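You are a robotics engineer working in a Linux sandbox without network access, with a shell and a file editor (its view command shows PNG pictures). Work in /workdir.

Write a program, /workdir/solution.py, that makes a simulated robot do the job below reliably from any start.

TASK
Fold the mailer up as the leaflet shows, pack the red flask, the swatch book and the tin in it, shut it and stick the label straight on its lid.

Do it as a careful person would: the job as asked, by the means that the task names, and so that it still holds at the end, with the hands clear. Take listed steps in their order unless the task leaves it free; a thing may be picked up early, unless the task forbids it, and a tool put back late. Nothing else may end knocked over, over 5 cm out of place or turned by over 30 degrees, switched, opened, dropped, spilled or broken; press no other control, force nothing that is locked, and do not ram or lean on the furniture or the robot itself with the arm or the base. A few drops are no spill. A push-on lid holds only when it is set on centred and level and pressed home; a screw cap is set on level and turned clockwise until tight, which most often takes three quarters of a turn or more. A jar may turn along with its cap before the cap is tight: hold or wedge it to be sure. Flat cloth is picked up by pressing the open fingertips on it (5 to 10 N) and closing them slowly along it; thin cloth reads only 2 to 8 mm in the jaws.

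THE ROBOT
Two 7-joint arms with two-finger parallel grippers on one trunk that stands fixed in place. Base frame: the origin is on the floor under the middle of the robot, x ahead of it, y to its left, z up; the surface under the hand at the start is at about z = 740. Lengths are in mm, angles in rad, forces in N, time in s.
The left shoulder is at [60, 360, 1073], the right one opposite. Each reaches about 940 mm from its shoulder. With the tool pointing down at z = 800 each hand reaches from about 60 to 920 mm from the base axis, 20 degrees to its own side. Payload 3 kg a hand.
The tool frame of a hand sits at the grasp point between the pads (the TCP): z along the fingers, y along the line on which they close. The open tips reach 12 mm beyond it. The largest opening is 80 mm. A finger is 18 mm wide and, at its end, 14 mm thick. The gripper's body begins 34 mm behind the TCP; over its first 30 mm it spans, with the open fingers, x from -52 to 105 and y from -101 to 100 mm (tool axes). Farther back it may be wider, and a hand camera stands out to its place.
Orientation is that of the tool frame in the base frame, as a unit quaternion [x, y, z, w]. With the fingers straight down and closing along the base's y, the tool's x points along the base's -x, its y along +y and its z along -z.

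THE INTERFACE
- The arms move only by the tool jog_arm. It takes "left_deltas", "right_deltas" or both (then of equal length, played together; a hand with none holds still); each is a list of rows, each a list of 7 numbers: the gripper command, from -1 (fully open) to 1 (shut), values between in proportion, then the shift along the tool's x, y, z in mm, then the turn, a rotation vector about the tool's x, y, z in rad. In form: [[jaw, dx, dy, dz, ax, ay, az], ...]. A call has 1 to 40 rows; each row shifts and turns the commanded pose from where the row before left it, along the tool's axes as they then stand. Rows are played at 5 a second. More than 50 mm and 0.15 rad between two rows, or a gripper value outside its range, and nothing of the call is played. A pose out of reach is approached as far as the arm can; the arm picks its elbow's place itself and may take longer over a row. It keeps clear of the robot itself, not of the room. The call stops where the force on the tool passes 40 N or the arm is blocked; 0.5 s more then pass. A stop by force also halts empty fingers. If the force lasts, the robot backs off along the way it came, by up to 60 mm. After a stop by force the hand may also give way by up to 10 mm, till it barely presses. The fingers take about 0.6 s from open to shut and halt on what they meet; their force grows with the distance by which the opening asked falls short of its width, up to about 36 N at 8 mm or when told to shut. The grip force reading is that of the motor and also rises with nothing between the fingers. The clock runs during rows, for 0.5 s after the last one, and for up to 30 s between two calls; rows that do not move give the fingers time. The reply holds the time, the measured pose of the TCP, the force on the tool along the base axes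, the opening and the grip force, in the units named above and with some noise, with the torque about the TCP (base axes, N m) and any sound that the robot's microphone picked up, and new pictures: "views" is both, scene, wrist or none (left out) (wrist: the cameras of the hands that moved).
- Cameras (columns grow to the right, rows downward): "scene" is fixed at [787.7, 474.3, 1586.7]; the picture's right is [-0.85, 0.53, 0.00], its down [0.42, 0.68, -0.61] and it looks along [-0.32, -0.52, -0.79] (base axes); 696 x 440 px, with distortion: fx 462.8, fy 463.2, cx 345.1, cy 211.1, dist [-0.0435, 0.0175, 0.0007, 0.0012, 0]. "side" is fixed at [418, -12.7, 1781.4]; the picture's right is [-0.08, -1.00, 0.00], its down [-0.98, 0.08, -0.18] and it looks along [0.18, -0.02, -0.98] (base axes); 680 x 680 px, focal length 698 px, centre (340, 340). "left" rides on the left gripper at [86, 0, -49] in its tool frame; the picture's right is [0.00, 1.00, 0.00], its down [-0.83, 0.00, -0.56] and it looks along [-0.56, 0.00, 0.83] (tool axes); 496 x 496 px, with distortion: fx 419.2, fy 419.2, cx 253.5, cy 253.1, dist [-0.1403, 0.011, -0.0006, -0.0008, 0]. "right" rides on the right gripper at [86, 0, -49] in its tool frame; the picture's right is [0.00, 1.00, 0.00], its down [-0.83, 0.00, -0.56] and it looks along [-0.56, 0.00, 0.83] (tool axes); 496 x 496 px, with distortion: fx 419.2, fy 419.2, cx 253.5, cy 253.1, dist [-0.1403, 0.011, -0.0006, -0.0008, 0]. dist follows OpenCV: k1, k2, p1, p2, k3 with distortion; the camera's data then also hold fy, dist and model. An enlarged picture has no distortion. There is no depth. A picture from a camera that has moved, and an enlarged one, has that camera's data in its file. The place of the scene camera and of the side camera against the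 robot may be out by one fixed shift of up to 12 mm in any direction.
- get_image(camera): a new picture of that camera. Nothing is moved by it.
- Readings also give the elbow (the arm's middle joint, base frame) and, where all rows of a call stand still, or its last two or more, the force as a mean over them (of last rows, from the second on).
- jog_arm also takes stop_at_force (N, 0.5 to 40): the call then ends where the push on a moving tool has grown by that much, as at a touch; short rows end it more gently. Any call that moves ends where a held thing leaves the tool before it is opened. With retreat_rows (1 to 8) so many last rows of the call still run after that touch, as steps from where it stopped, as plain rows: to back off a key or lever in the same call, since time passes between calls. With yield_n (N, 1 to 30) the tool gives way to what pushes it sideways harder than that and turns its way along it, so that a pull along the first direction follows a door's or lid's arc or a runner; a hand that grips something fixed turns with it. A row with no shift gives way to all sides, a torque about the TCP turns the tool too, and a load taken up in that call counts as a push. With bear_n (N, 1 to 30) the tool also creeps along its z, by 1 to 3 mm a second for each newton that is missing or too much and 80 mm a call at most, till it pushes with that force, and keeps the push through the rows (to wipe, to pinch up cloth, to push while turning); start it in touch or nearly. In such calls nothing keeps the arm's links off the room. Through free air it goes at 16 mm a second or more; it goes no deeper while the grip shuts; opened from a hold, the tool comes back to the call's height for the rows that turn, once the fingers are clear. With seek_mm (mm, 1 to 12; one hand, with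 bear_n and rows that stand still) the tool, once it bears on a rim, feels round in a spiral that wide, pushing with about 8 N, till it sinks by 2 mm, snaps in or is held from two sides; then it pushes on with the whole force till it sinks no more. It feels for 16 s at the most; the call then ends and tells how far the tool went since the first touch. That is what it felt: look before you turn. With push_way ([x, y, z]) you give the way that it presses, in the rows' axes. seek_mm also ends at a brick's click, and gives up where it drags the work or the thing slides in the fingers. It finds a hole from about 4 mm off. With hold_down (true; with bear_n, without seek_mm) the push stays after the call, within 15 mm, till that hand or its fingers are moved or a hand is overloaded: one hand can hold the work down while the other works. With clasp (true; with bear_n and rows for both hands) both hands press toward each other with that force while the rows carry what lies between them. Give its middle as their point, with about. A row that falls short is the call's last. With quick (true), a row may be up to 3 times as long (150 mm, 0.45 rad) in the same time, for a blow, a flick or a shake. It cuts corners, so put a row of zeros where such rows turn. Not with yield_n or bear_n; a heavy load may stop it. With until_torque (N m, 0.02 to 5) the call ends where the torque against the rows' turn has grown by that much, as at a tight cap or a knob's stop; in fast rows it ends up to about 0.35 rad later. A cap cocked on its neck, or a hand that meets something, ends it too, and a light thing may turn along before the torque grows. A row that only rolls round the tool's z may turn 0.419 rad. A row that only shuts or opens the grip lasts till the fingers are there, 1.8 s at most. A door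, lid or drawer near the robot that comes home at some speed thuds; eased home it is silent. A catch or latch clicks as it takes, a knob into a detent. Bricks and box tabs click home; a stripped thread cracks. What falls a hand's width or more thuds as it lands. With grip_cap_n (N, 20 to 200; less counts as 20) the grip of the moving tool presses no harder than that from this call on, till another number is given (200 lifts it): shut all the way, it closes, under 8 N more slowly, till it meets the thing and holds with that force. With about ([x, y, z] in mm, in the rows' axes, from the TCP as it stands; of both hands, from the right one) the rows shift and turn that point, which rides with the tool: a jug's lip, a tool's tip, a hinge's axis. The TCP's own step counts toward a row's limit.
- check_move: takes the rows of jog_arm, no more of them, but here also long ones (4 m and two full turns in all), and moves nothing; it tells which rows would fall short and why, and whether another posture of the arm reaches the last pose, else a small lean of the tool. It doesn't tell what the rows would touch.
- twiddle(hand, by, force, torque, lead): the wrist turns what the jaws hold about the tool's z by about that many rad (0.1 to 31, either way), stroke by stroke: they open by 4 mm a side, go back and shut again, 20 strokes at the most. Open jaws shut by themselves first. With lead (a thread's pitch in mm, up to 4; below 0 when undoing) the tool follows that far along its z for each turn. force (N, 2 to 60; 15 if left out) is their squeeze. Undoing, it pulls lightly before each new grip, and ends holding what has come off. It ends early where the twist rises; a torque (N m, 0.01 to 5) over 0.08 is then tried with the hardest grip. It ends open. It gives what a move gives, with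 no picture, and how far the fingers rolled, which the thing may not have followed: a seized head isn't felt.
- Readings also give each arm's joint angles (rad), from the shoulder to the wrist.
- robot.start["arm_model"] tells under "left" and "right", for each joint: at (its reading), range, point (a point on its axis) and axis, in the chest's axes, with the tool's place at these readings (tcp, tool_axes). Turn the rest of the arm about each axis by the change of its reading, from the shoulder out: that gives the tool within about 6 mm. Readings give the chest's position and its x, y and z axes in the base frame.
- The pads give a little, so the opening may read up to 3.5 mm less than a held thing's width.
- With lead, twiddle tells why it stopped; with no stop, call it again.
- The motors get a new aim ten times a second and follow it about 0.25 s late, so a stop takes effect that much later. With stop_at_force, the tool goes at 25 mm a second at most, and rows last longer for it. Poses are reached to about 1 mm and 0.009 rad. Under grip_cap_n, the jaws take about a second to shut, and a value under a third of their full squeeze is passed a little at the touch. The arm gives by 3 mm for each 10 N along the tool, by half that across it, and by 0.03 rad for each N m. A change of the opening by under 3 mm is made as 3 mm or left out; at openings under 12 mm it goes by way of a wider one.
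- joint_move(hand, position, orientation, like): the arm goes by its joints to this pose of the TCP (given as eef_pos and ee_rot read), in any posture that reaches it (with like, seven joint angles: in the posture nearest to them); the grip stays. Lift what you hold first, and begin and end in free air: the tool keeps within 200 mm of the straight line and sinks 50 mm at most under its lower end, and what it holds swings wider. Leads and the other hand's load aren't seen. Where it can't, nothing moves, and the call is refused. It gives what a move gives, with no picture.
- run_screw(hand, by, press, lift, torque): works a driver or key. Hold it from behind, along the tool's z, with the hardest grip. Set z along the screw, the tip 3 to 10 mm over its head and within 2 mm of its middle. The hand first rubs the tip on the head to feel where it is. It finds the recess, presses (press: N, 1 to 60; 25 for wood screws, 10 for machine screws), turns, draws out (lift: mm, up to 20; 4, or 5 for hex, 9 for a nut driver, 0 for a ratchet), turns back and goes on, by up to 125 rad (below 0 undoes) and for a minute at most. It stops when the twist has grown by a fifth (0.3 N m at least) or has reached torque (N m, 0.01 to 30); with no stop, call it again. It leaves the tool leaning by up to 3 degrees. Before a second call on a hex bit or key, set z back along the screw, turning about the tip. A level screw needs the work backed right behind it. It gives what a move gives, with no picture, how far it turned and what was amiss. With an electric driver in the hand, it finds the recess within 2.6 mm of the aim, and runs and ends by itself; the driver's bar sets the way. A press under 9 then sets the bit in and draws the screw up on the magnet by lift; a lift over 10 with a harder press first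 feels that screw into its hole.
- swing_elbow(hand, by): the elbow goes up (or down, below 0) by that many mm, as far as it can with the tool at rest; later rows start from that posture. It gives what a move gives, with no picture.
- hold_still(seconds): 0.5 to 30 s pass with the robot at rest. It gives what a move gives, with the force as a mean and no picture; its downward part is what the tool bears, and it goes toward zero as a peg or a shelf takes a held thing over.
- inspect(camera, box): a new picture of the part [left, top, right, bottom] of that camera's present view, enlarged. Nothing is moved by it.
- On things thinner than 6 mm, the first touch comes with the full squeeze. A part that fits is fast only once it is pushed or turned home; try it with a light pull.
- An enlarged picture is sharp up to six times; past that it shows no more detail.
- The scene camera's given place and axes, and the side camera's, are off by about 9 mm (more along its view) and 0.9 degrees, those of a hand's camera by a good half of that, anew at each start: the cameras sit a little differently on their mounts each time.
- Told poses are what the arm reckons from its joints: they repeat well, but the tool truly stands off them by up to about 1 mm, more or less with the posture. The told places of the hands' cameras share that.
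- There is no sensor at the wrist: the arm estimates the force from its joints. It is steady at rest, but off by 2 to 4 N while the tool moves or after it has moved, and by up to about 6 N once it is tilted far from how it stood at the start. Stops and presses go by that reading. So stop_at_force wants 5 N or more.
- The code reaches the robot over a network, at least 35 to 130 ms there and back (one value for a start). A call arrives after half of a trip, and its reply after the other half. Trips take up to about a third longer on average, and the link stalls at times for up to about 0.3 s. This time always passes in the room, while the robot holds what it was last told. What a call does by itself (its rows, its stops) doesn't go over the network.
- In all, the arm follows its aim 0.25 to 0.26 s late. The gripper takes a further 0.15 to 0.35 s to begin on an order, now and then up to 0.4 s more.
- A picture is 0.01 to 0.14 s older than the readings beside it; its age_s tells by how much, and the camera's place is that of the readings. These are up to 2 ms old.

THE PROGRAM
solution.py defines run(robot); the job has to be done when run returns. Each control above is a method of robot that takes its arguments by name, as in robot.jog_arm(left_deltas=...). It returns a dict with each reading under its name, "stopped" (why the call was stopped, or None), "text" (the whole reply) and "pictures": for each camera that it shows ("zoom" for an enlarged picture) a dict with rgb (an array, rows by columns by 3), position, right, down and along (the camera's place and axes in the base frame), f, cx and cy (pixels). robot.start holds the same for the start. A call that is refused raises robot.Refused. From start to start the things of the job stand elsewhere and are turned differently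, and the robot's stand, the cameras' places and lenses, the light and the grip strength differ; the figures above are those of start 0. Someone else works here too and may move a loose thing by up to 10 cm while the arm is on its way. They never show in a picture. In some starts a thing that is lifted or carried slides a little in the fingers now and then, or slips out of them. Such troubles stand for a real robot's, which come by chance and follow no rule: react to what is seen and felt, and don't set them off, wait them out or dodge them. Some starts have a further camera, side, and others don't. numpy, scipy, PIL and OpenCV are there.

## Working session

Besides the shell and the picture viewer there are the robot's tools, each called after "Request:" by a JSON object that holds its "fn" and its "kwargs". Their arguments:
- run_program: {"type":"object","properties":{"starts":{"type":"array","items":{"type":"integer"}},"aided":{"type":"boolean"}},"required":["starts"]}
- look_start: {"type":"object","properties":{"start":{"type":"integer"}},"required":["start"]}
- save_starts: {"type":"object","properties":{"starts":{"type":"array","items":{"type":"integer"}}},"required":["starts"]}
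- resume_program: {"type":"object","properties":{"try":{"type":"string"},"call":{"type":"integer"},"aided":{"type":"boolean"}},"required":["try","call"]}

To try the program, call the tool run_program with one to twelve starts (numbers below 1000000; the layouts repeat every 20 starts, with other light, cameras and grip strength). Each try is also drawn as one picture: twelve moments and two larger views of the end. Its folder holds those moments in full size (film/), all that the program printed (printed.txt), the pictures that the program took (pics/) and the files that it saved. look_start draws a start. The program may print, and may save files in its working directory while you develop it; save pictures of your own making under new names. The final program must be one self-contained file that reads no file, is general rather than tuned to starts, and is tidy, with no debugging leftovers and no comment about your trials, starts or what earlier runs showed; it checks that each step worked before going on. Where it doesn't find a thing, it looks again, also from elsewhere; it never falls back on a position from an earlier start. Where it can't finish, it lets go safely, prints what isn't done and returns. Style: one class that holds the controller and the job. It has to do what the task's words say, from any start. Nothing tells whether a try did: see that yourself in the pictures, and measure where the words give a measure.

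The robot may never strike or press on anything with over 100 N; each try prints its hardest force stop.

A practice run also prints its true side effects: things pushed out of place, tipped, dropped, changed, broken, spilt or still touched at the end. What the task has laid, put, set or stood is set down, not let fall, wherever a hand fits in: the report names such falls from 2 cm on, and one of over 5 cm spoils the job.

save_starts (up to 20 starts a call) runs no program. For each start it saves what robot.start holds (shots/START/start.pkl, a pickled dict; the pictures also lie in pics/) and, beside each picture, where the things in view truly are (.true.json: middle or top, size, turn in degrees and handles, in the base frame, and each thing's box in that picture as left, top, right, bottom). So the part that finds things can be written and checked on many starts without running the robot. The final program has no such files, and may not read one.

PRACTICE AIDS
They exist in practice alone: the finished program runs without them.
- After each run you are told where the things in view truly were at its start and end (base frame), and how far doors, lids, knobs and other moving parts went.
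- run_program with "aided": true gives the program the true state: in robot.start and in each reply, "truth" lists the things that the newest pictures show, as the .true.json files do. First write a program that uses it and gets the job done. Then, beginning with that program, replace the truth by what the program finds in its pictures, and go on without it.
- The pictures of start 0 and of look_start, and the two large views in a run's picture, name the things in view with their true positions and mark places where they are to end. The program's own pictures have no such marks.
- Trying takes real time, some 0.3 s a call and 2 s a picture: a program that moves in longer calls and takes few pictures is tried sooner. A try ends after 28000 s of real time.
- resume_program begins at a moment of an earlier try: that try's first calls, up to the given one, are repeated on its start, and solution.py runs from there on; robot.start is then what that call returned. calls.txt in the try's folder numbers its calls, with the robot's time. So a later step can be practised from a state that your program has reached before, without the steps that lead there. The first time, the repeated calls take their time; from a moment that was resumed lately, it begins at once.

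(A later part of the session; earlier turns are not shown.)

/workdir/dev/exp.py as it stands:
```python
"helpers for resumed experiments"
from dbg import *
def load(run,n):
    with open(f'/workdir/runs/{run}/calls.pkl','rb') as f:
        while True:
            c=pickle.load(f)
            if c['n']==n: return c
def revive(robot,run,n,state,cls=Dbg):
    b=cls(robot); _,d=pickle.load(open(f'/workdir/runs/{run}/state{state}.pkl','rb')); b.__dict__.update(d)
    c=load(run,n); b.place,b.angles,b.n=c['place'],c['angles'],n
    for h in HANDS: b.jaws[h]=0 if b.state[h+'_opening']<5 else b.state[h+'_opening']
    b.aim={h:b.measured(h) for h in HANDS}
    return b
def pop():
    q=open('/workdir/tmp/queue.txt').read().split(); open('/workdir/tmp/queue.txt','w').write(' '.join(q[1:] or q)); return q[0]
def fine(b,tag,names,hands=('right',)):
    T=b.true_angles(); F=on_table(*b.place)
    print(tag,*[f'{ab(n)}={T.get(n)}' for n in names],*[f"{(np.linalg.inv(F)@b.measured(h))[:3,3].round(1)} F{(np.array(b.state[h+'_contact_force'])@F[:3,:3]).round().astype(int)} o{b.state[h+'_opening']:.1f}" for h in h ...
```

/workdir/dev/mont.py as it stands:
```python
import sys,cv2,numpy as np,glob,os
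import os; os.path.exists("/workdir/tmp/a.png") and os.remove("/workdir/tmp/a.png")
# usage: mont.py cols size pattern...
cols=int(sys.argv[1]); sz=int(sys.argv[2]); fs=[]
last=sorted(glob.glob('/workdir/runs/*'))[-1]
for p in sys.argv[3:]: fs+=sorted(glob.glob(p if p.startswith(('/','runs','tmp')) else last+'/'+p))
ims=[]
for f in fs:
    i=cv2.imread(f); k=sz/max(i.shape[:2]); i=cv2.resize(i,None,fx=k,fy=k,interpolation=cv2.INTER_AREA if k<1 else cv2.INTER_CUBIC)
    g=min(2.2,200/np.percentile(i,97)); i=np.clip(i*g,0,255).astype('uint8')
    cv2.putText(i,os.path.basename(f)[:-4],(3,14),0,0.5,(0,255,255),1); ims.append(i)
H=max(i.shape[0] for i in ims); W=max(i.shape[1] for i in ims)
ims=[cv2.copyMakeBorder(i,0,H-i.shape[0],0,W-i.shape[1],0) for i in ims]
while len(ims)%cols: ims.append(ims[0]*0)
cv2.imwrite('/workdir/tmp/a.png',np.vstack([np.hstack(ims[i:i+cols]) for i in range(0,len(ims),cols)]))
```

```bash
cd /workdir; for s in 11 13 15 16; do echo "# $s"; grep -E "front|edge|look" runs/101_start$s/log.txt | head -5 | cut -c1-200; done; dev/T 101 11 22 45 fr,err | cut -c1-170; echo; dev/T 101 13 28 50 fr | cut -c1-150
```

```text
# 11
== 1 the front wall (call 17, t=26, 22:58)
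[21] t=42 look q=0.89  |  err [0.5 0.1 0.1]
  front ('left', -28) [1. 0. 0.] [ 0. -0. -1.]
== 1 the front wall (call 54, t=91, 22:59)
[58] t=95 look q=0.91  |  err [ 1.  -0.1  0.1]
# 13
== 1 the front wall (call 16, t=27, 22:59)
[20] t=42 look q=0.76 fr+6 |  err [ 0.4 -1.5 -0.5]
  front ('left', 28) [-1.  -0.  -0.2] [ 0.2 -0.  -1. ]
== 1 the front wall (call 67, t=124, 23:01)
[71] t=128 look q=0.84  |  err [ 0.3 -0.8 -0.4]
# 15
== 1 the front wall (call 15, t=25, 22:59)
[19] t=40 look q=0.77 fr+14 |  err [-0.4  0.3  0.4]
  front ('left', 28) [-1.  0. -0.] [ 0.  -0.1 -1. ]
[29] t=60 look q=0.79 fr+11 |  err [-0.9 -0.1  0.4]
== 1 the front wall (call 59, t=108, 23:01)
# 16
== 1 the front wall (call 15, t=25, 22:59)
[19] t=39 look q=0.88  |  err [ 0.7 -0.5  0.3]
  front ('left', 28) [-1.  0. -0.] [ 0.  -0.1 -1. ]
== 1 the front wall (call 52, t=90, 23:00)
[56] t=95 look q=0.86  |  err [ 0.5 -0.1  0.2]
[22] park:846 err [0.5 0.1 0.1] joi gap 361
travel right strain 1 off 0.5 0.004 [-0.2 -0.3 -0.1 2.5 -0. 0.9 -0.3]
[23] park:846 err [0.5 0.1 0.1] joi gap 531
travel left strain 2 off 1.2 0.004 [-0.2 -0.3 -0.1 2.5 -0. 0.9 -0.3]
[24] approach:1046 err [0.5 0.1 0.1] joi gap 361
[25] approach:1046 r:[-28 46 70] F[1 2 -1] o80 err [0.5 0.1 0.1] g 401
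travel right strain 18 off 0.3 0.004 [-0.3 1.1 1. 1.7 -0.5 1.2 -2.1]
[26] approach:1047 r:[-28 46 70] F[1 2 -1] o80 err [0.5 0.1 0.1] get gap 401
[27] fold_front:1423 r:[-27 45 30] F[0 2 0] o80 err [0.5 0.1 0.1] g 417
[28] approach:1046 r:[-28 46 30] F[0 0 0] o80 err [0.5 0.1 0.1] joi gap 122
[29] approach:1046 l:[-29 -194 84] F[-1 0 1] o80 r:[-28 46 30] F[2 1 -1] o80 err [0.5 0.1 0.1] g 131
travel left strain 16 off 0.7 0.005 [-0.7 -1.1 1.7 2.6 1.4 1.1 1.3]
[30] approach:1047 l:[-29 -194 84] F[-1 0 1] o80 r:[-28 46 30] F[2 1 -1] o80 err [0.5 0.1 0.1] get gap 131
[31] fold_front:1425 l:[-29 -194 84] F[0 0 0] o80 r:[-28 46 23] F[-1 1 0] o80 err [0.5 0.1 0.1] g 130
[32] fold_front:1426 l:[-28 -194 84] F[-1 0 0] o80 r:[-28 46 18] F[6 -2 20] o80 err [0.5 0.1 0.1] g 129
[33] find_edge:1399 l:[-29 -174 22] F[0 0 2] o80 r:[-28 47 18] F[5 -2 20] o80 err [0.5 0.1 0.1] g 136
[34] feel:837 l:[-28 -173 19] F[-1 2 1] o80 r:[-28 46 18] F[5 -2 20] o80 err [0.5 0.1 0.1] g 138
[35] feel:837 l:[-28 -173 17] F[-1 0 0] o80 r:[-28 46 18] F[5 -2 19] o80 err [0.5 0.1 0.1] g 137
[36] feel:837 l:[-28 -173 16] F[-2 2 0] o80 r:[-28 47 18] F[5 -2 19] o80 err [0.5 0.1 0.1] g 139
[37] feel:837 l:[-29 -173 15] F[0 1 0] o80 r:[-28 47 18] F[5 -2 19] o80 err [0.5 0.1 0.1] g 140
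[38] feel:837 l:[-28 -173 14] F[-1 2 2] o80 r:[-28 47 18] F[5 -2 19] o80 err [0.5 0.1 0.1] g 140
[39] feel:837 l:[-28 -173 13] F[-1 1 1] o80 r:[-28 47 18] F[5 -2 19] o80 err [0.5 0.1 0.1] g 139
[40] feel:837 l:[-28 -173 12] F[-1 1 0] o80 r:[-28 47 18] F[4 -1 20] o80 err [0.5 0.1 0.1] g 141
[41] feel:837 l:[-28 -174 11] F[-1 1 1] o80 r:[-28 47 18] F[4 -1 19] o80 err [0.5 0.1 0.1] g 141
[42] feel:837 l:[-28 -174 10] F[0 0 0] o80 r:[-29 47 18] F[4 -2 19] o80 err [0.5 0.1 0.1] g 141
[43] feel:837 l:[-28 -174 9] F[0 1 2] o80 r:[-29 47 18] F[4 -2 19] o80 err [0.5 0.1 0.1] g 142
[44] feel:837 l:[-28 -173 8] F[0 1 1] o80 r:[-29 47 18] F[4 -1 19] o80 err [0.5 0.1 0.1] g 142
[45] feel:837 l:[-28 -174 7] F[-1 1 2] o80 r:[-29 47 18] F[4 -2 19] o80 err [0.5 0.1 0.1] g 142

[28] pick_up:1273 l:[-174 -75 18] F[0 0 -1] o44 g 508
[29] pick_up:1275 l:[-173 -75 44] F[1 0 1] o44 g 504
[30] put_aside:1308 l:[-252 -106 44] F[1 0 -1] o44 g 493
[31] put_aside:1309 l:[-251 -107 24] F[0 0 0] o44 g 498
[32] put_aside:1310 l:[-252 -107 18] F[0 1 0] o44 g 500
[33] put_aside:1311 l:[-251 -107 18] F[0 1 1] o58 g 500
[34] put_aside:1312 l:[-251 -107 103] F[0 0 -2] o58 g 497
[35] park:846 g 551
[36] park:846 joi gap 518
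travel left strain 2 off 0.2 0.005 [-0.2 -0.3 -0.1 2.5 -0. 0.9 -0.3]
[37] approach:1046 joi gap 315
[38] approach:1046 r:[28 46 70] F[2 1 0] o80 g 352
travel right strain 7 off 0.2 0.003 [0. 1.3 1. 1.2 -0.5 1.4 -2.1]
[39] approach:1047 r:[28 46 70] F[2 1 0] o80 get gap 352
[40] fold_front:1423 r:[28 46 30] F[1 1 2] o80 g 359
[41] approach:1046 r:[28 46 30] F[2 0 2] o80 joi gap 121
[42] approach:1046 l:[26 -194 86] F[0 0 1] o80 r:[28 46 30] F[0 2 0] o80 g 134
travel left strain 8 off 0.7 0.003 [2.2 -1. -1.8 2.6 -1.4 0.7 -0.2]
[43] approach:1047 l:[26 -194 86] F[0 0 1] o80 r:[28 46 30] F[0 2 0] o80 get gap 134
[44] fold_front:1425 l:[26 -194 86] F[-1 -1 0] o80 r:[28 46 23] F[-1 2 3] o80 g 133
[45] fold_front:1426 l:[26 -194 86] F[-1 -1 0] o80 r:[28 46 18] F[3 -3 20] o80 g 131
[46] find_edge:1399 l:[26 -174 24] F[0 -1 0] o80 r:[28 46 18] F[3 -3 20] o80 g 140
[47] feel:837 l:[26 -173 20] F[-1 0 0] o80 r:[28 47 18] F[3 -3 20] o80 g 142
[48] feel:837 l:[26 -173 19] F[-1 0 1] o80 r:[28 47 18] F[3 -3 20] o80 g 142
[49] feel:837 l:[26 -173 18] F[-1 -1 0] o80 r:[28 47 18] F[3 -3 20] o80 g 143
[50] feel:837 l:[26 -173 16] F[-1 -1 0] o80 r:[28 47 18] F[3 -3 20] o80 g 145
```

```bash
cd /workdir; python dev/mont.py 3 600 runs/101_start11/v045_trouble.jpg runs/101_start13/v0*_trouble.jpg runs/101_start15/v0*_trouble.jpg runs/101_start16/v04*_trouble.jpg; python - <<'E'
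import pickle,numpy as np
for s in (3,4,6,8,9,11,12,13,15,16,17,18):
    n,d=pickle.load(open(f'/workdir/runs/101_start{s}/state1.pkl','rb'))
    print(s,d['place'].round(),d['edge'])
E
```

```text
3 [ 445.  -42. -106.] 295.0
4 [ 432. -153.  -79.] 300.0
6 [371.  -4. -82.] 250.0
8 [ 395.  -36. -104.] 250.0
9 [480.  54. -94.] 300.0
11 [ 490.  -26. -103.] 400.0
12 [435.  69.  55.] 200.0
13 [ 553.   94. -100.] 445.0
15 [340. -39. -90.] 250.0
16 [ 365.   -4. -105.] 250.0
17 [ 417.   -6. -108.] 250.0
18 [ 542.   17. -149.] 350.0
```

View /workdir/tmp/a.png

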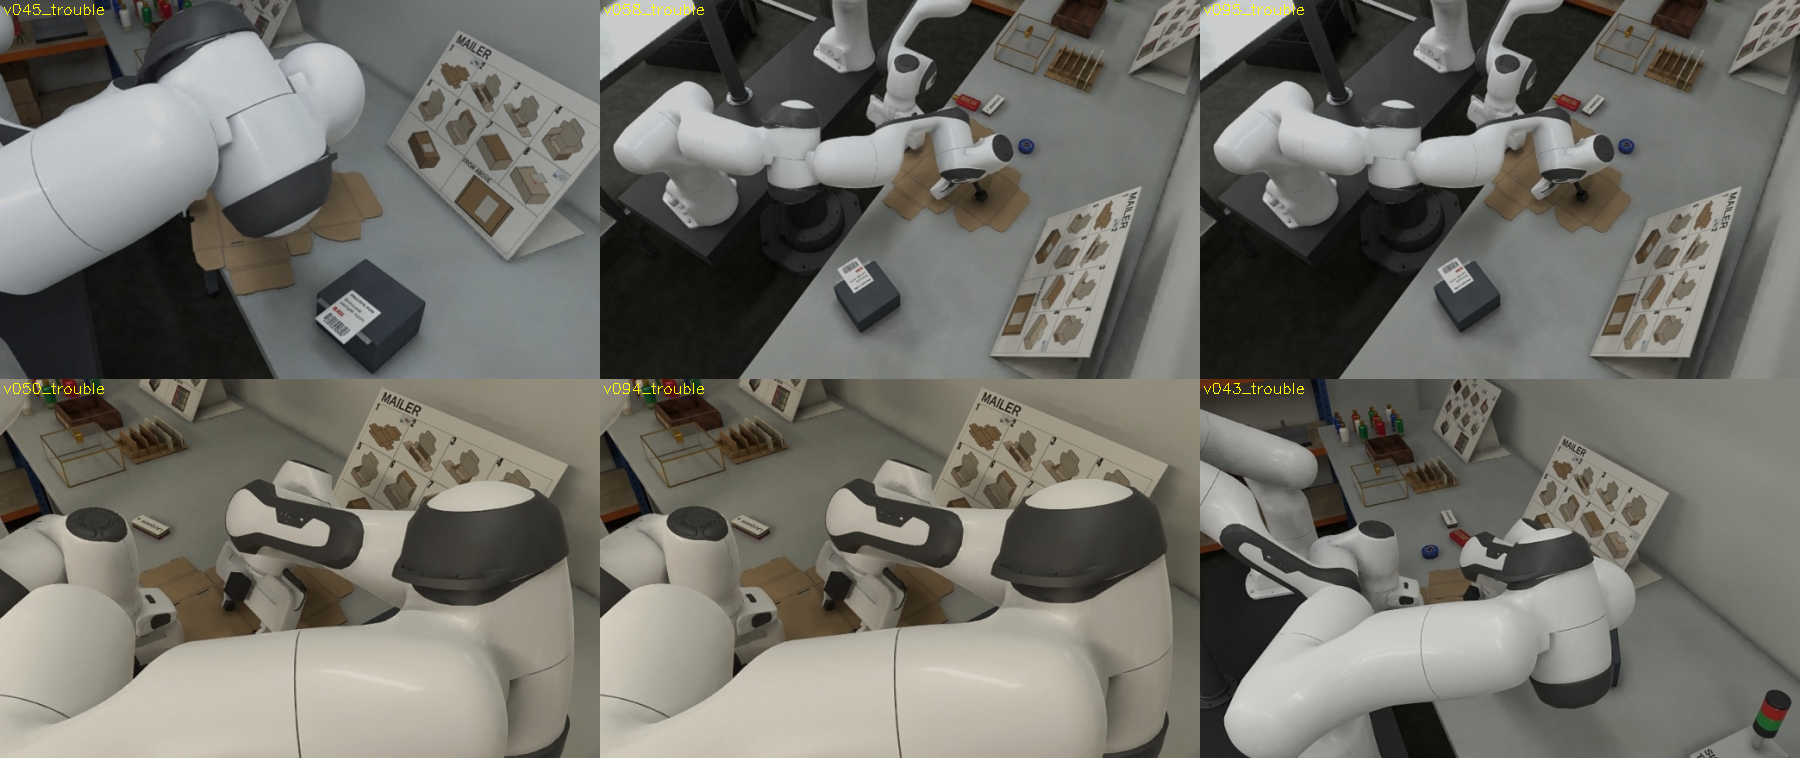

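```bash
cd /workdir; grep -h " edge" runs/09[0-9]_*/log.txt runs/101_*/log.txt runs/08[0-9]_*/log.txt | tr -d '\n' | cut -c1-1500; echo; for s in 9 16 17; do echo "# $s"; grep -A4 -E "^== 7" runs/101_start$s/log.txt | head -4 | cut -c1-220; done; dev/T 101 9 360 369 rwi,li,ba,tu,err | cut -c1-170
```

```text
  edge [0.9 0.2]  edge [0.6 1.3]  edge [1.8 1.5]  edge [0.3 1.3]  edge [0.6 1.4]  edge [-1.3  2.3]  edge [ 2.  -0.2]  edge [-1.   1.8]  edge [1.8 1.5]  edge [0.3 1.1]  edge [2.  0.7]  edge [-0.6  1.2]  edge [2.  0.6]  edge [-0.7  1.3]  edge [0.6 1.6]  edge [-0.5  0.8]  edge [0.  0.6]  edge [-0.7  1.6]  edge [2.8 0.4]  edge [-0.5  0.9]  edge [1.7 0.4]  edge [-0.5  1.4]  edge [0.2 1.2]  edge [-0.7  1.4]  edge [2.7 0.7]  edge [0.9 0.6]  edge [0.9 0.8]  edge [-0.7  1.7]  edge [3.9 0.7]  edge [-0.1  1.8]  edge [0.  0.7]  edge [-1.5  1.1]  edge [1.9 0.4]  edge [-0.3  0.9]  edge [1.1 0.5]  edge [0.1 2. ]  edge [-0.9  0.5]  edge [0.3 2.2]  edge [-1.7  1.1]  edge [3.3 1.4]  edge [0.6 0.9]  edge [ 1.7 -0. ]  edge [1.1 2.1]  edge [ 0.4 -0.3]  edge [-1.1  2.2]

# 9
== 7 the right wing (call 360, t=754, 23:13)
  !![368] stopped in row 5 (right hand): the force on the tool passed its limit at 40 N (the readings are from after the stop); the commanded pose is now the measured one
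[368] t=769 TROUBLE stopped in row 5 (right hand): the force on the tool passed its limit at 40 N (t l:[ -5  88 188] F[-2  0 -1] o3 r:[167 121 109] F[-2 -1  4] o40 | ll=97 lt=82 lfe=90 rfe=90 rwa=90 lwa=90 rt=78 rl=101 f
== 7 the right wing (call 377, t=784, 23:13)
# 16
== 7 the right wing (call 362, t=748, 23:13)
  !![370] stopped in row 5 (right hand): the force on the tool passed its limit at 40 N (the readings are from after the stop); the commanded pose is now the measured one
[370] t=763 TROUBLE stopped in row 5 (right hand): the force on the tool passed its limit at 40 N (t l:[ -5  87 187] F[-1  1 -1] o3 r:[170 121 111] F[-2 -2  2] o40 | li=-14 ba=90 ll=97 lbe=90 lt=82 rbe=90 lwa=90 rwa=90 r
== 7 the right wing (call 379, t=777, 23:14)
# 17
== 7 the right wing (call 374, t=785, 23:13)
  !![382] stopped in row 5 (right hand): the force on the tool passed its limit at 41 N (the readings are from after the stop); the commanded pose is now the measured one
[382] t=799 TROUBLE stopped in row 5 (right hand): the force on the tool passed its limit at 41 N (t l:[ -4  87 188] F[1 0 1] o2 r:[165 124 112] F[1 2 0] o40 | rbe=90 li=-13 ba=90 rwa=90 rt=79 ll=98 rl=100 lbe=90 lwa=90 
== 7 the right wing (call 391, t=815, 23:14)
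[360] park:846 ba=90 li=-12 err [0.3 0.2 -0.2] joi gap 530
travel left strain 2 off 0.7 0.004 [-0.2 -0.3 -0.1 2.5 -0. 0.9 -0.3]
[361] approach:1046 ba=90 li=-12 err [0.3 0.2 -0.2] joi gap 268
[362] approach:1046 l:[-5 100 241] F[-2 -1 -1] o70 ba=90 li=-12 err [0.3 0.2 -0.2] g 267
travel left strain 2 off 0.6 0.005 [0.6 0.5 0. 1.6 0.2 1.2 -1.1]
[363] approach:1047 l:[-5 100 241] F[-2 -1 -1] o70 ba=90 li=-12 err [0.3 0.2 -0.2] get gap 267
[364] hold_tuck:1664 l:[-5 87 187] F[-2 0 -2] o70 ba=90 li=-12 err [0.3 0.2 -0.2] g 271
[365] hold_tuck:1665 l:[-5 87 188] F[-2 0 -2] o3 ba=90 li=-12 err [0.3 0.2 -0.2] g 271
[366] bend_wing:1671 l:[-5 87 188] F[-2 0 -1] o3 ba=90 li=-12 err [0.3 1.2 0.8] joi gap 188
[367] bend_wing:1671 l:[-5 87 188] F[-2 0 0] o3 r:[208 132 155] F[0 0 0] o40 ba=90 li=-12 err [0.3 1.2 0.8] g 189
travel right strain 3 off 1.0 0.002 [-0.1 0.5 0.1 2. 0.9 1.1 1.1]
[368] bend_wing:1672 l:[-5 88 188] F[-2 0 -1] o3 r:[167 121 109] F[-2 -1 4] o40 ba=90 li=-12 err [0.3 2.2 0.8] g 200
[369] l:[-5 88 188] F[-2 0 -1] o3 r:[167 121 109] F[-2 -1 4] o40 ba=90 li=-12 err [0.3 2.2 0.8] get gap 200
```

```bash
cd /workdir; python dev/mont.py 3 600 runs/101_start9/v36*_trouble.jpg runs/101_start16/v37*_trouble.jpg runs/101_start17/v38*_trouble.jpg runs/101_start3/v517_trouble.jpg runs/101_start12/v621_trouble.jpg runs/101_start17/v113_trouble.jpg; ls runs/101_start{9,16,17,3,12}/*trouble*
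```

```text
runs/101_start12/v288_trouble.jpg
runs/101_start12/v621_trouble.jpg
runs/101_start12/v633_trouble.jpg
runs/101_start16/v043_trouble.jpg
runs/101_start16/v370_trouble.jpg
runs/101_start16/v392_trouble.jpg
runs/101_start17/v113_trouble.jpg
runs/101_start17/v382_trouble.jpg
runs/101_start17/v404_trouble.jpg
runs/101_start3/v094_trouble.jpg
runs/101_start3/v517_trouble.jpg
runs/101_start3/v545_trouble.jpg
runs/101_start9/v095_trouble.jpg
runs/101_start9/v368_trouble.jpg
runs/101_start9/v390_trouble.jpg
```

View /workdir/tmp/a.png

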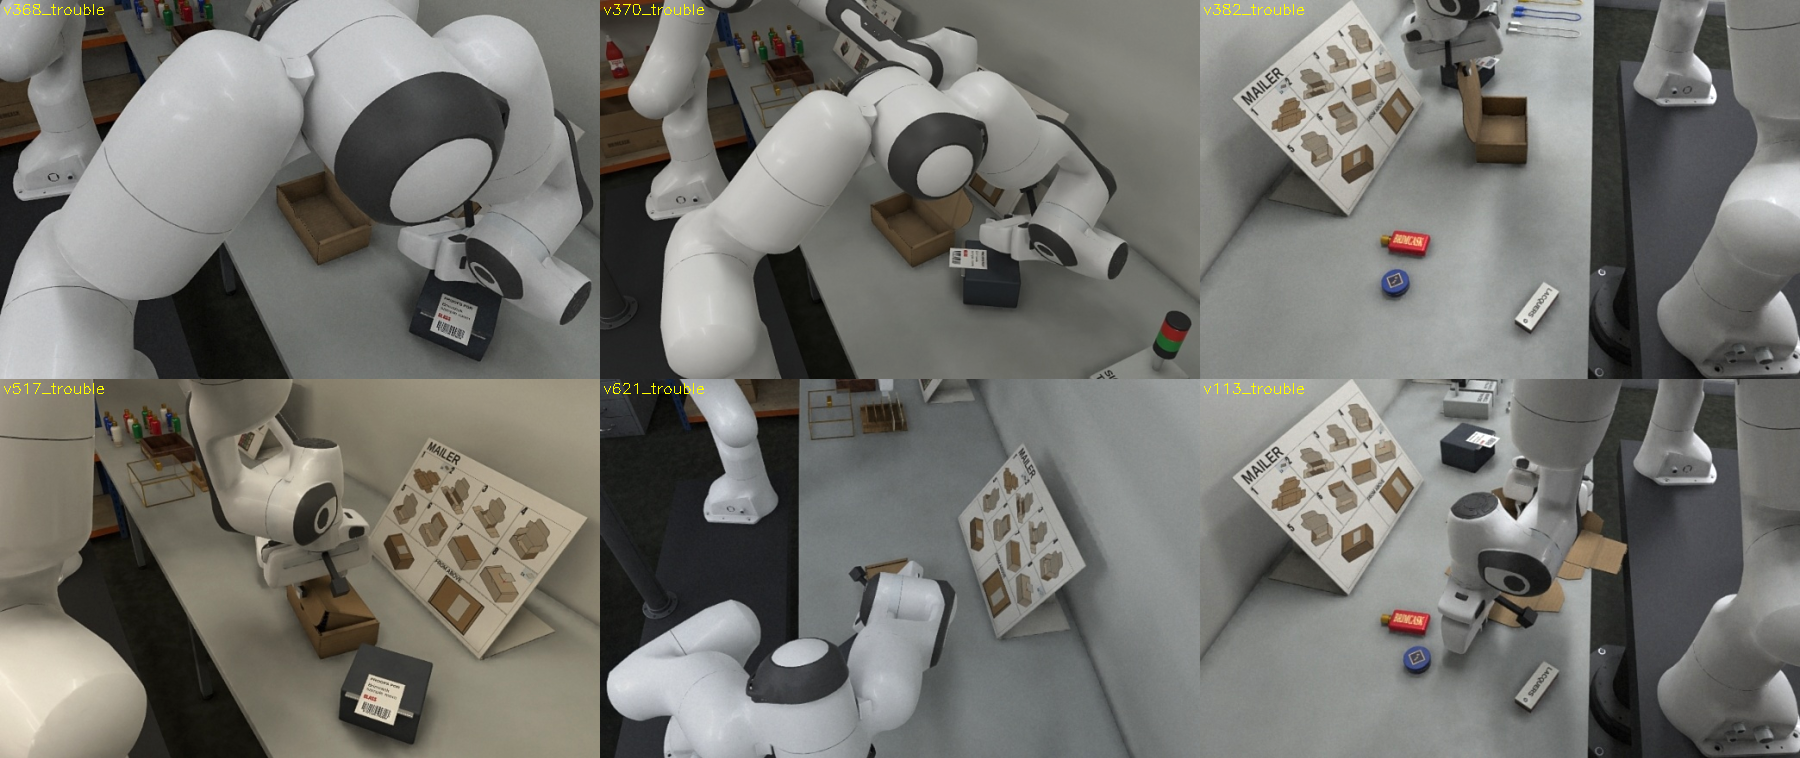

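```bash
cd /workdir; echo 17; dev/T 101 17 108 114 li,ba,tu | cut -c1-150; grep -E "spot|aside|back " runs/101_start17/log.txt | head -12 | cut -c1-160; echo 3; dev/T 101 3 508 518 li,tu,rwi,lwi,err | cut -c1-170; dev/T 101 3 540 545 li,tu,rwi,lwi | cut -c1-170; echo 12; dev/T 101 12 615 622 li,err | cut -c1-170;  dev/T 101 12 630 633 li,err | cut -c1-170
```

```text
17
[108] feel:837 l:[-1 291 16] F[1 0 1] o0 r:[0 -36 17] F[2 -2 24] o80 g 249
[109] feel:837 l:[-1 291 15] F[1 -1 1] o0 r:[0 -36 17] F[2 -2 24] o80 g 248
[110] feel:837 l:[0 291 14] F[1 -1 0] o0 r:[0 -36 17] F[2 -2 24] o80 g 248
[111] feel:837 l:[-1 291 13] F[1 0 0] o0 r:[0 -36 17] F[2 -2 24] o80 g 248
[112] feel:837 l:[-1 291 12] F[2 0 0] o0 r:[0 -36 17] F[2 -2 24] o80 g 248
[113] feel:837 l:[0 292 12] F[2 0 -2] o0 r:[0 -36 18] F[1 -1 2] o80 g 247
[114] l:[0 292 12] F[2 0 -2] o0 r:[0 -36 18] F[1 -1 2] o80 get gap 247
== 2 the back wall (call 64, t=120, 23:01)
  back ('left', array([380., -16., -15.])) 2
  spot[69] red flask 0.83 [538. 256. 266.] [ 0. -1.]
  aside red flask [537.5 257.5 266. ] [597. 285. -90.]
== 2 the back wall (call 121, t=223, 23:02)
  back ('left', array([380., -16., -15.])) 1
  spot[212] tin 0.84 [548.5 363.5   0. ] [-0.5 -0.5]
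  aside tin [548.  364.5   0. ] [585. 375.   0.]
3
[508] shut:1725 l:[-102 0 78] F[-1 1 0] o60 rwi=96 tu=69 li=-12 lwi=98 err [-0.5 0.8 0.5] joi gap 185
[509] shut:1725 l:[-102 0 78] F[-1 2 0] o60 r:[1 51 235] F[0 -3 1] o80 rwi=96 tu=69 li=-12 lwi=98 err [-0.5 0.8 0.5] g 173
travel right strain 2 off 0.7 0.003 [0.4 0.2 0. 2.1 -0. 0.9 -1. ]
[510] shut:1726 l:[-101 1 69] F[-1 1 14] o60 r:[1 51 235] F[0 -3 0] o80 rwi=96 tu=69 li=-12 lwi=98 err [-0.5 0.8 0.5] g 176
[511] shut:1727 l:[-101 1 69] F[-1 1 14] o60 r:[1 51 164] F[2 -2 2] o80 rwi=96 tu=69 li=-12 lwi=98 err [-0.5 0.8 0.5] g 149
[512] shut:1728 l:[-101 1 69] F[-1 1 14] o60 r:[1 -41 133] F[0 1 3] o56 rwi=96 tu=69 li=46 lwi=98 err [-0.5 0.8 0.5] g 136
[513] shut:1732 l:[-101 1 69] F[-1 1 14] o59 r:[1 -26 108] F[3 -3 4] o56 rwi=96 tu=88 li=54 lwi=98 err [-0.5 0.8 0.5] g 120
[514] shut:1732 l:[-101 1 69] F[-1 1 14] o59 r:[0 -20 99] F[1 -4 5] o57 rwi=96 tu=101 li=58 lwi=98 err [-0.5 0.8 0.5] g 116
[515] shut:1732 l:[-101 1 69] F[-1 2 14] o59 r:[0 -19 96] F[1 -4 8] o57 rwi=96 tu=104 li=61 lwi=98 err [-0.5 0.8 0.5] g 115
[516] shut:1732 l:[-101 1 69] F[-1 2 14] o59 r:[0 -21 93] F[2 -3 15] o57 rwi=96 tu=102 li=64 lwi=98 err [-0.5 0.8 0.5] g 114
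[517] shut:1734 l:[-101 1 69] F[-2 2 3] o60 r:[0 -25 92] F[5 -5 10] o57 rwi=96 tu=98 li=64 lwi=98 err [-0.4 -0.2 -0.5] g 115
[518] l:[-101 1 69] F[-2 2 3] o60 r:[0 -25 92] F[5 -5 10] o57 rwi=96 tu=98 li=64 lwi=98 err [-0.4 -0.2 -0.5] get gap 115
[540] shut:1728 l:[-101 1 68] F[-2 -1 14] o60 r:[0 -41 133] F[-1 -2 4] o56 rwi=96 tu=70 li=47 lwi=98 g 134
[541] shut:1732 l:[-101 1 68] F[-3 -1 14] o60 r:[0 -25 107] F[0 -3 2] o56 rwi=96 tu=86 li=56 lwi=98 g 119
[542] shut:1732 l:[-101 1 68] F[-2 -1 14] o60 r:[-1 -20 99] F[-1 -4 4] o56 rwi=96 tu=98 li=60 lwi=98 g 115
[543] shut:1732 l:[-101 1 68] F[-3 -1 14] o60 r:[-1 -19 96] F[1 -5 7] o56 rwi=96 tu=101 li=62 lwi=98 g 114
[544] shut:1732 l:[-101 1 68] F[-2 -1 14] o60 r:[-1 -21 93] F[1 -4 14] o57 rwi=96 tu=100 li=65 lwi=98 g 113
[545] shut:1734 l:[-101 2 69] F[-1 1 1] o60 r:[-1 -24 92] F[0 -2 2] o57 rwi=96 tu=94 li=65 lwi=98 g 114
12
[615] outlooks:1024 r:[317 -161 196] F[-1 2 1] o0 li=89 err [1.8 -0.4 0.6] get gap 404
[616] park:846 r:[315 -163 196] F[-1 1 1] o0 li=89 err [0.7 -1.1 0.4] joi gap 589
travel left strain 3 off 0.5 0.005 [-0.4 -0.3 0. 2.5 0. 0.9 -0.3]
[617] lay_label:1797 li=89 err [0.7 -1.1 0.4] g 516
[618] lay_label:1797 li=89 err [0.7 -1.1 0.4] joi gap 491
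[619] lay_label:1797 r:[22 -20 165] F[0 1 0] o0 li=89 err [0.7 -1.1 0.4] g 506
travel right strain 65 off 0.7 0.003 [2. -1.1 -1.7 2.6 1.8 0.2 -1. ]
[620] lay_label:1798 r:[19 -18 121] F[-7 9 15] o0 li=89 err [0.7 -1.1 0.4] g 512
[621] lay_label:1800 r:[18 -17 112] F[-1 1 0] o0 li=89 err [0.7 -1.1 0.4] g 509
[622] r:[18 -17 112] F[-1 1 0] o0 li=89 err [0.7 -1.1 0.4] get gap 509
[630] park:846 li=89 err [0.8 -1. 0.5] joi gap 518
travel left strain 3 off 0.6 0.004 [-0.4 -0.3 0. 2.5 0. 0.9 -0.3]
[631] lay_label:1797 li=89 err [0.8 -1. 0.5] joi gap 491
[632] lay_label:1797 r:[23 -19 165] F[0 2 0] o0 li=89 err [0.8 -1. 0.5] g 506
travel right strain 62 off 0.9 0.006 [2. -1.1 -1.7 2.6 1.8 0.2 -1. ]
[633] lay_label:1798 r:[22 -19 124] F[-1 2 1] o0 li=89 err [0.8 -1. 0.5] g 515
```

```bash
cd /workdir; grep -E '!!' runs/101_start17/log.txt | head -3 | cut -c1-250; grep -E '!!\[6' runs/101_start12/log.txt | cut -c1-250; tail -2 runs/101_start3/log.txt | cut -c1-400; grep -E "spot" runs/101_start3/log.txt | tail -8; ls runs/101_start3/ runs/101_start12/ | grep -E "v[456]" | tr '\n' ' '; ls runs/101_start3/film runs/101_start3/pics | tail -32 | tr '\n' ' '
```

```text
  !![113] stopped in row 2 (left hand): the force on the tool passed its limit at 40 N (the readings are from after the stop); the commanded pose is now the measured one
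  !![268] stopped in row 3 (right hand): the held thing left the tool; the commanded pose is now the measured one
  !![270] stopped in row 3 (right hand): the held thing left the tool; the commanded pose is now the measured one
  !![621] stopped in row 9 (right hand): the force on the tool passed its limit at 40 N (the readings are from after the stop); the commanded pose is now the measured one
  !![633] stopped in row 3 (right hand): the force on the tool passed its limit at 40 N (the readings are from after the stop); the commanded pose is now the measured one
[554] t=1119 END | rwi=96 tu=70 li=38 rbe=90 ba=91 ll=97 rwa=90 rt=79 lwi=98 rl=100 lbe=90 lwa=90 lt=82 fr=89 rfe=90 lfe=90 err [-0.3  3.1 -0.7]
{'red flask': ([548.0, -84.0, 752.0], 70.0, 0), 'swatch book': ([526.0, -183.0, 751.0], 80.0, 0), 'tin': ([524.0, -134.0, 752.0], -41.0, 0), 'label': ([455.0, -382.0, 815.0], -53.0, 0)}
  spot[447] red flask 0.86 [ 538.5 -101.    81.5] [-1.5 -0. ]
  spot[447] red flask 0.85 [ 535.5 -102.5   81.5] [-4.5 -1.5]
  spot[456] swatch book 0.83 [436.5 348.  163.5] [-0.5 -1. ]
  spot[475] swatch book 0.69 [ 523.7 -181.5   81. ] [-2.3 -0.5]
  spot[475] swatch book 0.62 [ 523.7 -179.    80.5] [-2.3  2. ]
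  spot[484] tin 0.85 [490.5 299.5   0. ] [-1.5 -0.5]
  spot[498] tin 0.85 [ 521.3 -133.4    0. ] [-1.7 -0.4]
  spot[498] tin 0.78 [ 518.8 -132.9    0. ] [-4.2  0.1]
v417_look.jpg v434_look.jpg v456_look.jpg v482_look.jpg v486_look.jpg v505_snap.jpg v509_look.jpg v533_snap.jpg v537_look.jpg v570_snap.jpg v574_look.jpg v595_snap.jpg v598_look.jpg v598_snap.jpg v601_snap.jpg v604_snap.jpg v611_snap.jpg v613_snap.jpg v615_look.jpg v615_snap.jpg v621_trouble.jpg v627_snap.jpg v629_look.jpg v629_snap.jpg v633_trouble.jpg v424_look.jpg v428_look.jpg v447_snap.jpg v451_look.jpg v475_snap.jpg v479_look.jpg v498_snap.jpg v502_look.jpg v517_trouble.jpg v530_look.jpg v545_trouble.jpg 500_left.json 500_left.png 502_right.json 502_right.png 508_left.json 508_left.png 527_left.json 527_left.png 529_left.json 529_left.png 531_right.json 531_right.png 537_left.json 537_left.png 551_left.json 551_left.png 553_left.json 553_left.png 555_right.json 555_right.png 559_left.json 559_left.png 572_scene.json 572_scene.png 582_left.json 582_left.png 584_right.json 584_right.png 588_left.json 588_left.png 600_scene.json 600_scene.png 
```

```bash
cd /workdir; python dev/mont.py 3 600 runs/101_start3/v498_snap.jpg runs/101_start3/v475_snap.jpg runs/101_start3/v517_trouble.jpg runs/101_start12/v633_trouble.jpg runs/101_start12/v629_snap.jpg runs/101_start12/film/$(ls runs/101_start12/film | tail -1); ls runs/101_start12/film; python - <<'E'
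import sys; sys.path.insert(0,'/workdir/dev')
from exp import *
for run,n in (('101_start12',621),('101_start17',112),('101_start17',113)):
    c=load(run,n); print(c['place'],c['joints'],{h:c['tools'][h][:3] for h in HANDS}, c['args'])
E
```

```text
00_0s.png
01_43s.png
02_100s.png
03_147s.png
04_210s.png
05_339s.png
06_479s.png
07_725s.png
08_852s.png
09_998s.png
10_1230s.png
11_1311s.png
[447.  -65.2 -82.4] {'left': array([-0.4, -0.3,  0. ,  2.5,  0. ,  0.9, -0.3]), 'right': array([ 2.2, -1.1, -1.8,  2.5,  1.8,  0.2, -1. ])} {'left': array([[  -1. ,    0. ,    0. ,  480.4],
       [   0. ,    1. ,    0. ,  498.4],
       [  -0. ,    0. ,   -1. , 1030.6]]), 'right': array([[ -0.7,   0.7,   0.2, 432.2],
       [  0.4,   0.2,   0.9, -85.2],
       [  0.6,   0.7,  -0.4, 852. ]])} {'right_deltas': [[1.0, -1.1651268321391797, -1.532088886238057, 0.5433075645483996, 2.29147342339755e-17, 3.15624863846111e-18, 2.2917697130663145e-17], [1.0, -1.1651268321391797, -1.532088886238057, 0.5433075645483711, 2.29147342339755e-17, 3.15624863846111e-18, 2.2917697130663145e-17], [1.0, -1.165126832139066, -1.5320888862379434, 0.5433075645483711, 2.29147342339755e-17, 3.15624863846111e-18, 2.2917697130663145e-17], [1.0, -1.1651268321391797, -1.532088886238057, 0.5433075645483711, 2.29147342339755e-17, 3.15624863846111e-18, 2.2917697130663145e-17], [1.0, -1.1651268321390944, -1.5320888862379434, 0.5433075645483711, 2.29147342339755e-17, 3.15624863846111e-18, 2.2917697130663145e-17], [1.0, -0.12112109576875696, -1.7276168909185117, 0.056479694521129886, 0.002950432058572162, 3.7032581273741085e-18, 0.006327221968101302], [1.0, -0.13204907088410778, -1.726641798133187, 0.06157549300544929, 0.00295043205857214, -7.058382885500556e-18, 0.0063272219681011896], [1.0, -0.14297061011370715, -1.7255825512622778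, 0.06666829038712763, 0.0029504320585722024, -1.0008622605913189e-17, 0.006327221968101339], [1.0, -0.1538851811575057, -1.7244392019323413, 0.07175783845033834, 0.0029504320585721695, -2.3632411197103753e-18, 0.006327221968101256], [1.0, -0.16479225205486614, -1.7232118058686865, 0.07684388913787643, 0.0029504320585721634, -6.241751787467305e-17, 0.006327221968101147], [1.0, -0.30941690444711867, -1.6004262951274768, 0.14428347210625247, 0.005900864117144296, -4.553797087361497e-18, 0.012654443936202475], [1.0, -0.32963859050508404, -1.595503550842409, 0.15371299917589454, 0.005900864117144331, -1.3779979727901197e-17, 0.012654443936202561], [1.0, -0.3497960128663635, -1.5902697599784688, 0.16311255959166715, 0.005900864117144365, 1.9428178942656862e-17, 0.012654443936202584], [1.0, -0.3698852418023364, -1.5847259428744565, 0.17248032089091225, 0.005900864117144276, -7.471073346452457e-18, 0.012654443936202376], [1.0, -0.38990236087701646, -1.5788731803073688, 0.18181445680966135, 0.005900864117144299, 2.371769316334113e-17, 0.012654443936202568], [1.0, -0.9026111573836033, -1.5317057378287018, 0.42089449502407206, 0.011064120219645552, 6.955951498263905e-17, 0.02372708238037962], [1.0, -0.9386406119433843, -1.5051106822204474, 0.4376953056044499, 0.011064120219645575, -6.089846079832372e-17, 0.023727082380379624], [1.0, -0.9740267691134932, -1.477484098932905, 0.45419614168571343, 0.011064120219645588, 1.2632398278218939e-17, 0.023727082380379586], [1.0, -1.0087453769904755, -1.4488449218457617, 0.4703856944190079, 0.011064120219645557, 4.459290808512908e-17, 0.0237270823803797], [1.0, -1.1388185788629244, -0.8712920331859095, 0.531039824572872, 0.011064120219645599, 3.201472610853341e-17, 0.023727082380379717], [1.0, -1.1590991905748638, -0.8381008901392306, 0.5404968291262549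, 0.01106412021964563, -2.297415781285526e-17, 0.023727082380379797], [1.0, -1.1785854136000466, -0.8043353546063372, 0.5495834041514058, 0.011064120219645585, 1.63868771656295e-17, 0.023727082380379676], [1.0, -1.1972638930541848, -0.7700185677990703, 0.5582933221635926, 0.011064120219645599, 5.778102345498641e-17, 0.023727082380379783], [1.0, -1.5126022499644591, -0.18976047639591798, 0.7053380129008815, 0.007376080146430379, -4.318393204729127e-17, 0.01581805492025313], [1.0, -1.515373362562741, -0.16060399862749364, 0.7066302039271477, 0.007376080146430311, -2.4267031880949397e-17, 0.01581805492025282], [1.0, 1.7053025658242404e-13, 0.0, 5.684341886080802e-14, -6.717516542501855e-18, -1.9884875508554737e-17, 5.64860308189088e-18], [1.0, 1.7053025658242404e-13, 0.0, 5.684341886080802e-14, -6.717516542501855e-18, -1.9884875508554737e-17, 5.64860308189088e-18], [1.0, 1.7053025658242404e-13, 0.0, 5.684341886080802e-14, -6.717516542501855e-18, -1.9884875508554737e-17, 5.64860308189088e-18]]}
[379.3 -14.1 -15. ] {'left': array([ 0.2,  0.4,  0. ,  2.7, -0.1,  0.1,  0. ]), 'right': array([ 2.6, -1. , -2.2,  2.5, -2. ,  0.4,  0.8])} {'left': array([[ -1. ,   0.3,   0. , 454.2],
       [  0.3,   1. ,   0. , 267.4],
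       [  0. ,   0. ,  -1. , 752.4]]), 'right': array([[ -0.2,  -1. ,   0.1, 369.6],
       [ -0.9,   0.3,   0.4, -49.1],
       [ -0.4,   0. ,  -0.9, 757.1]])} {'left_deltas': [[1.0, -5.684341886080802e-14, 0.0, 1.0, 0.0, -5.049905031657844e-34, -1.4380557849623033e-17], [1.0, -5.684341886080802e-14, 0.0, 0.0, 0.0, -5.049905031657844e-34, -1.4380557849623033e-17]]}
[379.3 -14.1 -15. ] {'left': array([ 0.2,  0.4,  0. ,  2.6, -0.1,  0.1,  0. ]), 'right': array([ 2.6, -1. , -2.2,  2.5, -2. ,  0.4,  0.7])} {'left': array([[ -1. ,   0.3,   0. , 454.8],
       [  0.3,   1. ,   0. , 267.5],
       [  0. ,   0. ,  -1. , 752.5]]), 'right': array([[ -0.2,  -1. ,   0.1, 369.5],
       [ -0.9,   0.3,   0.4, -49.1],
       [ -0.4,  -0. ,  -0.9, 757.5]])} {'left_deltas': [[1.0, -5.684341886080802e-14, 0.0, 1.0, 0.0, -5.049905031657844e-34, -1.4380557849623033e-17], [1.0, -5.684341886080802e-14, 0.0, 0.0, 0.0, -5.049905031657844e-34, -1.4380557849623033e-17]]}
```

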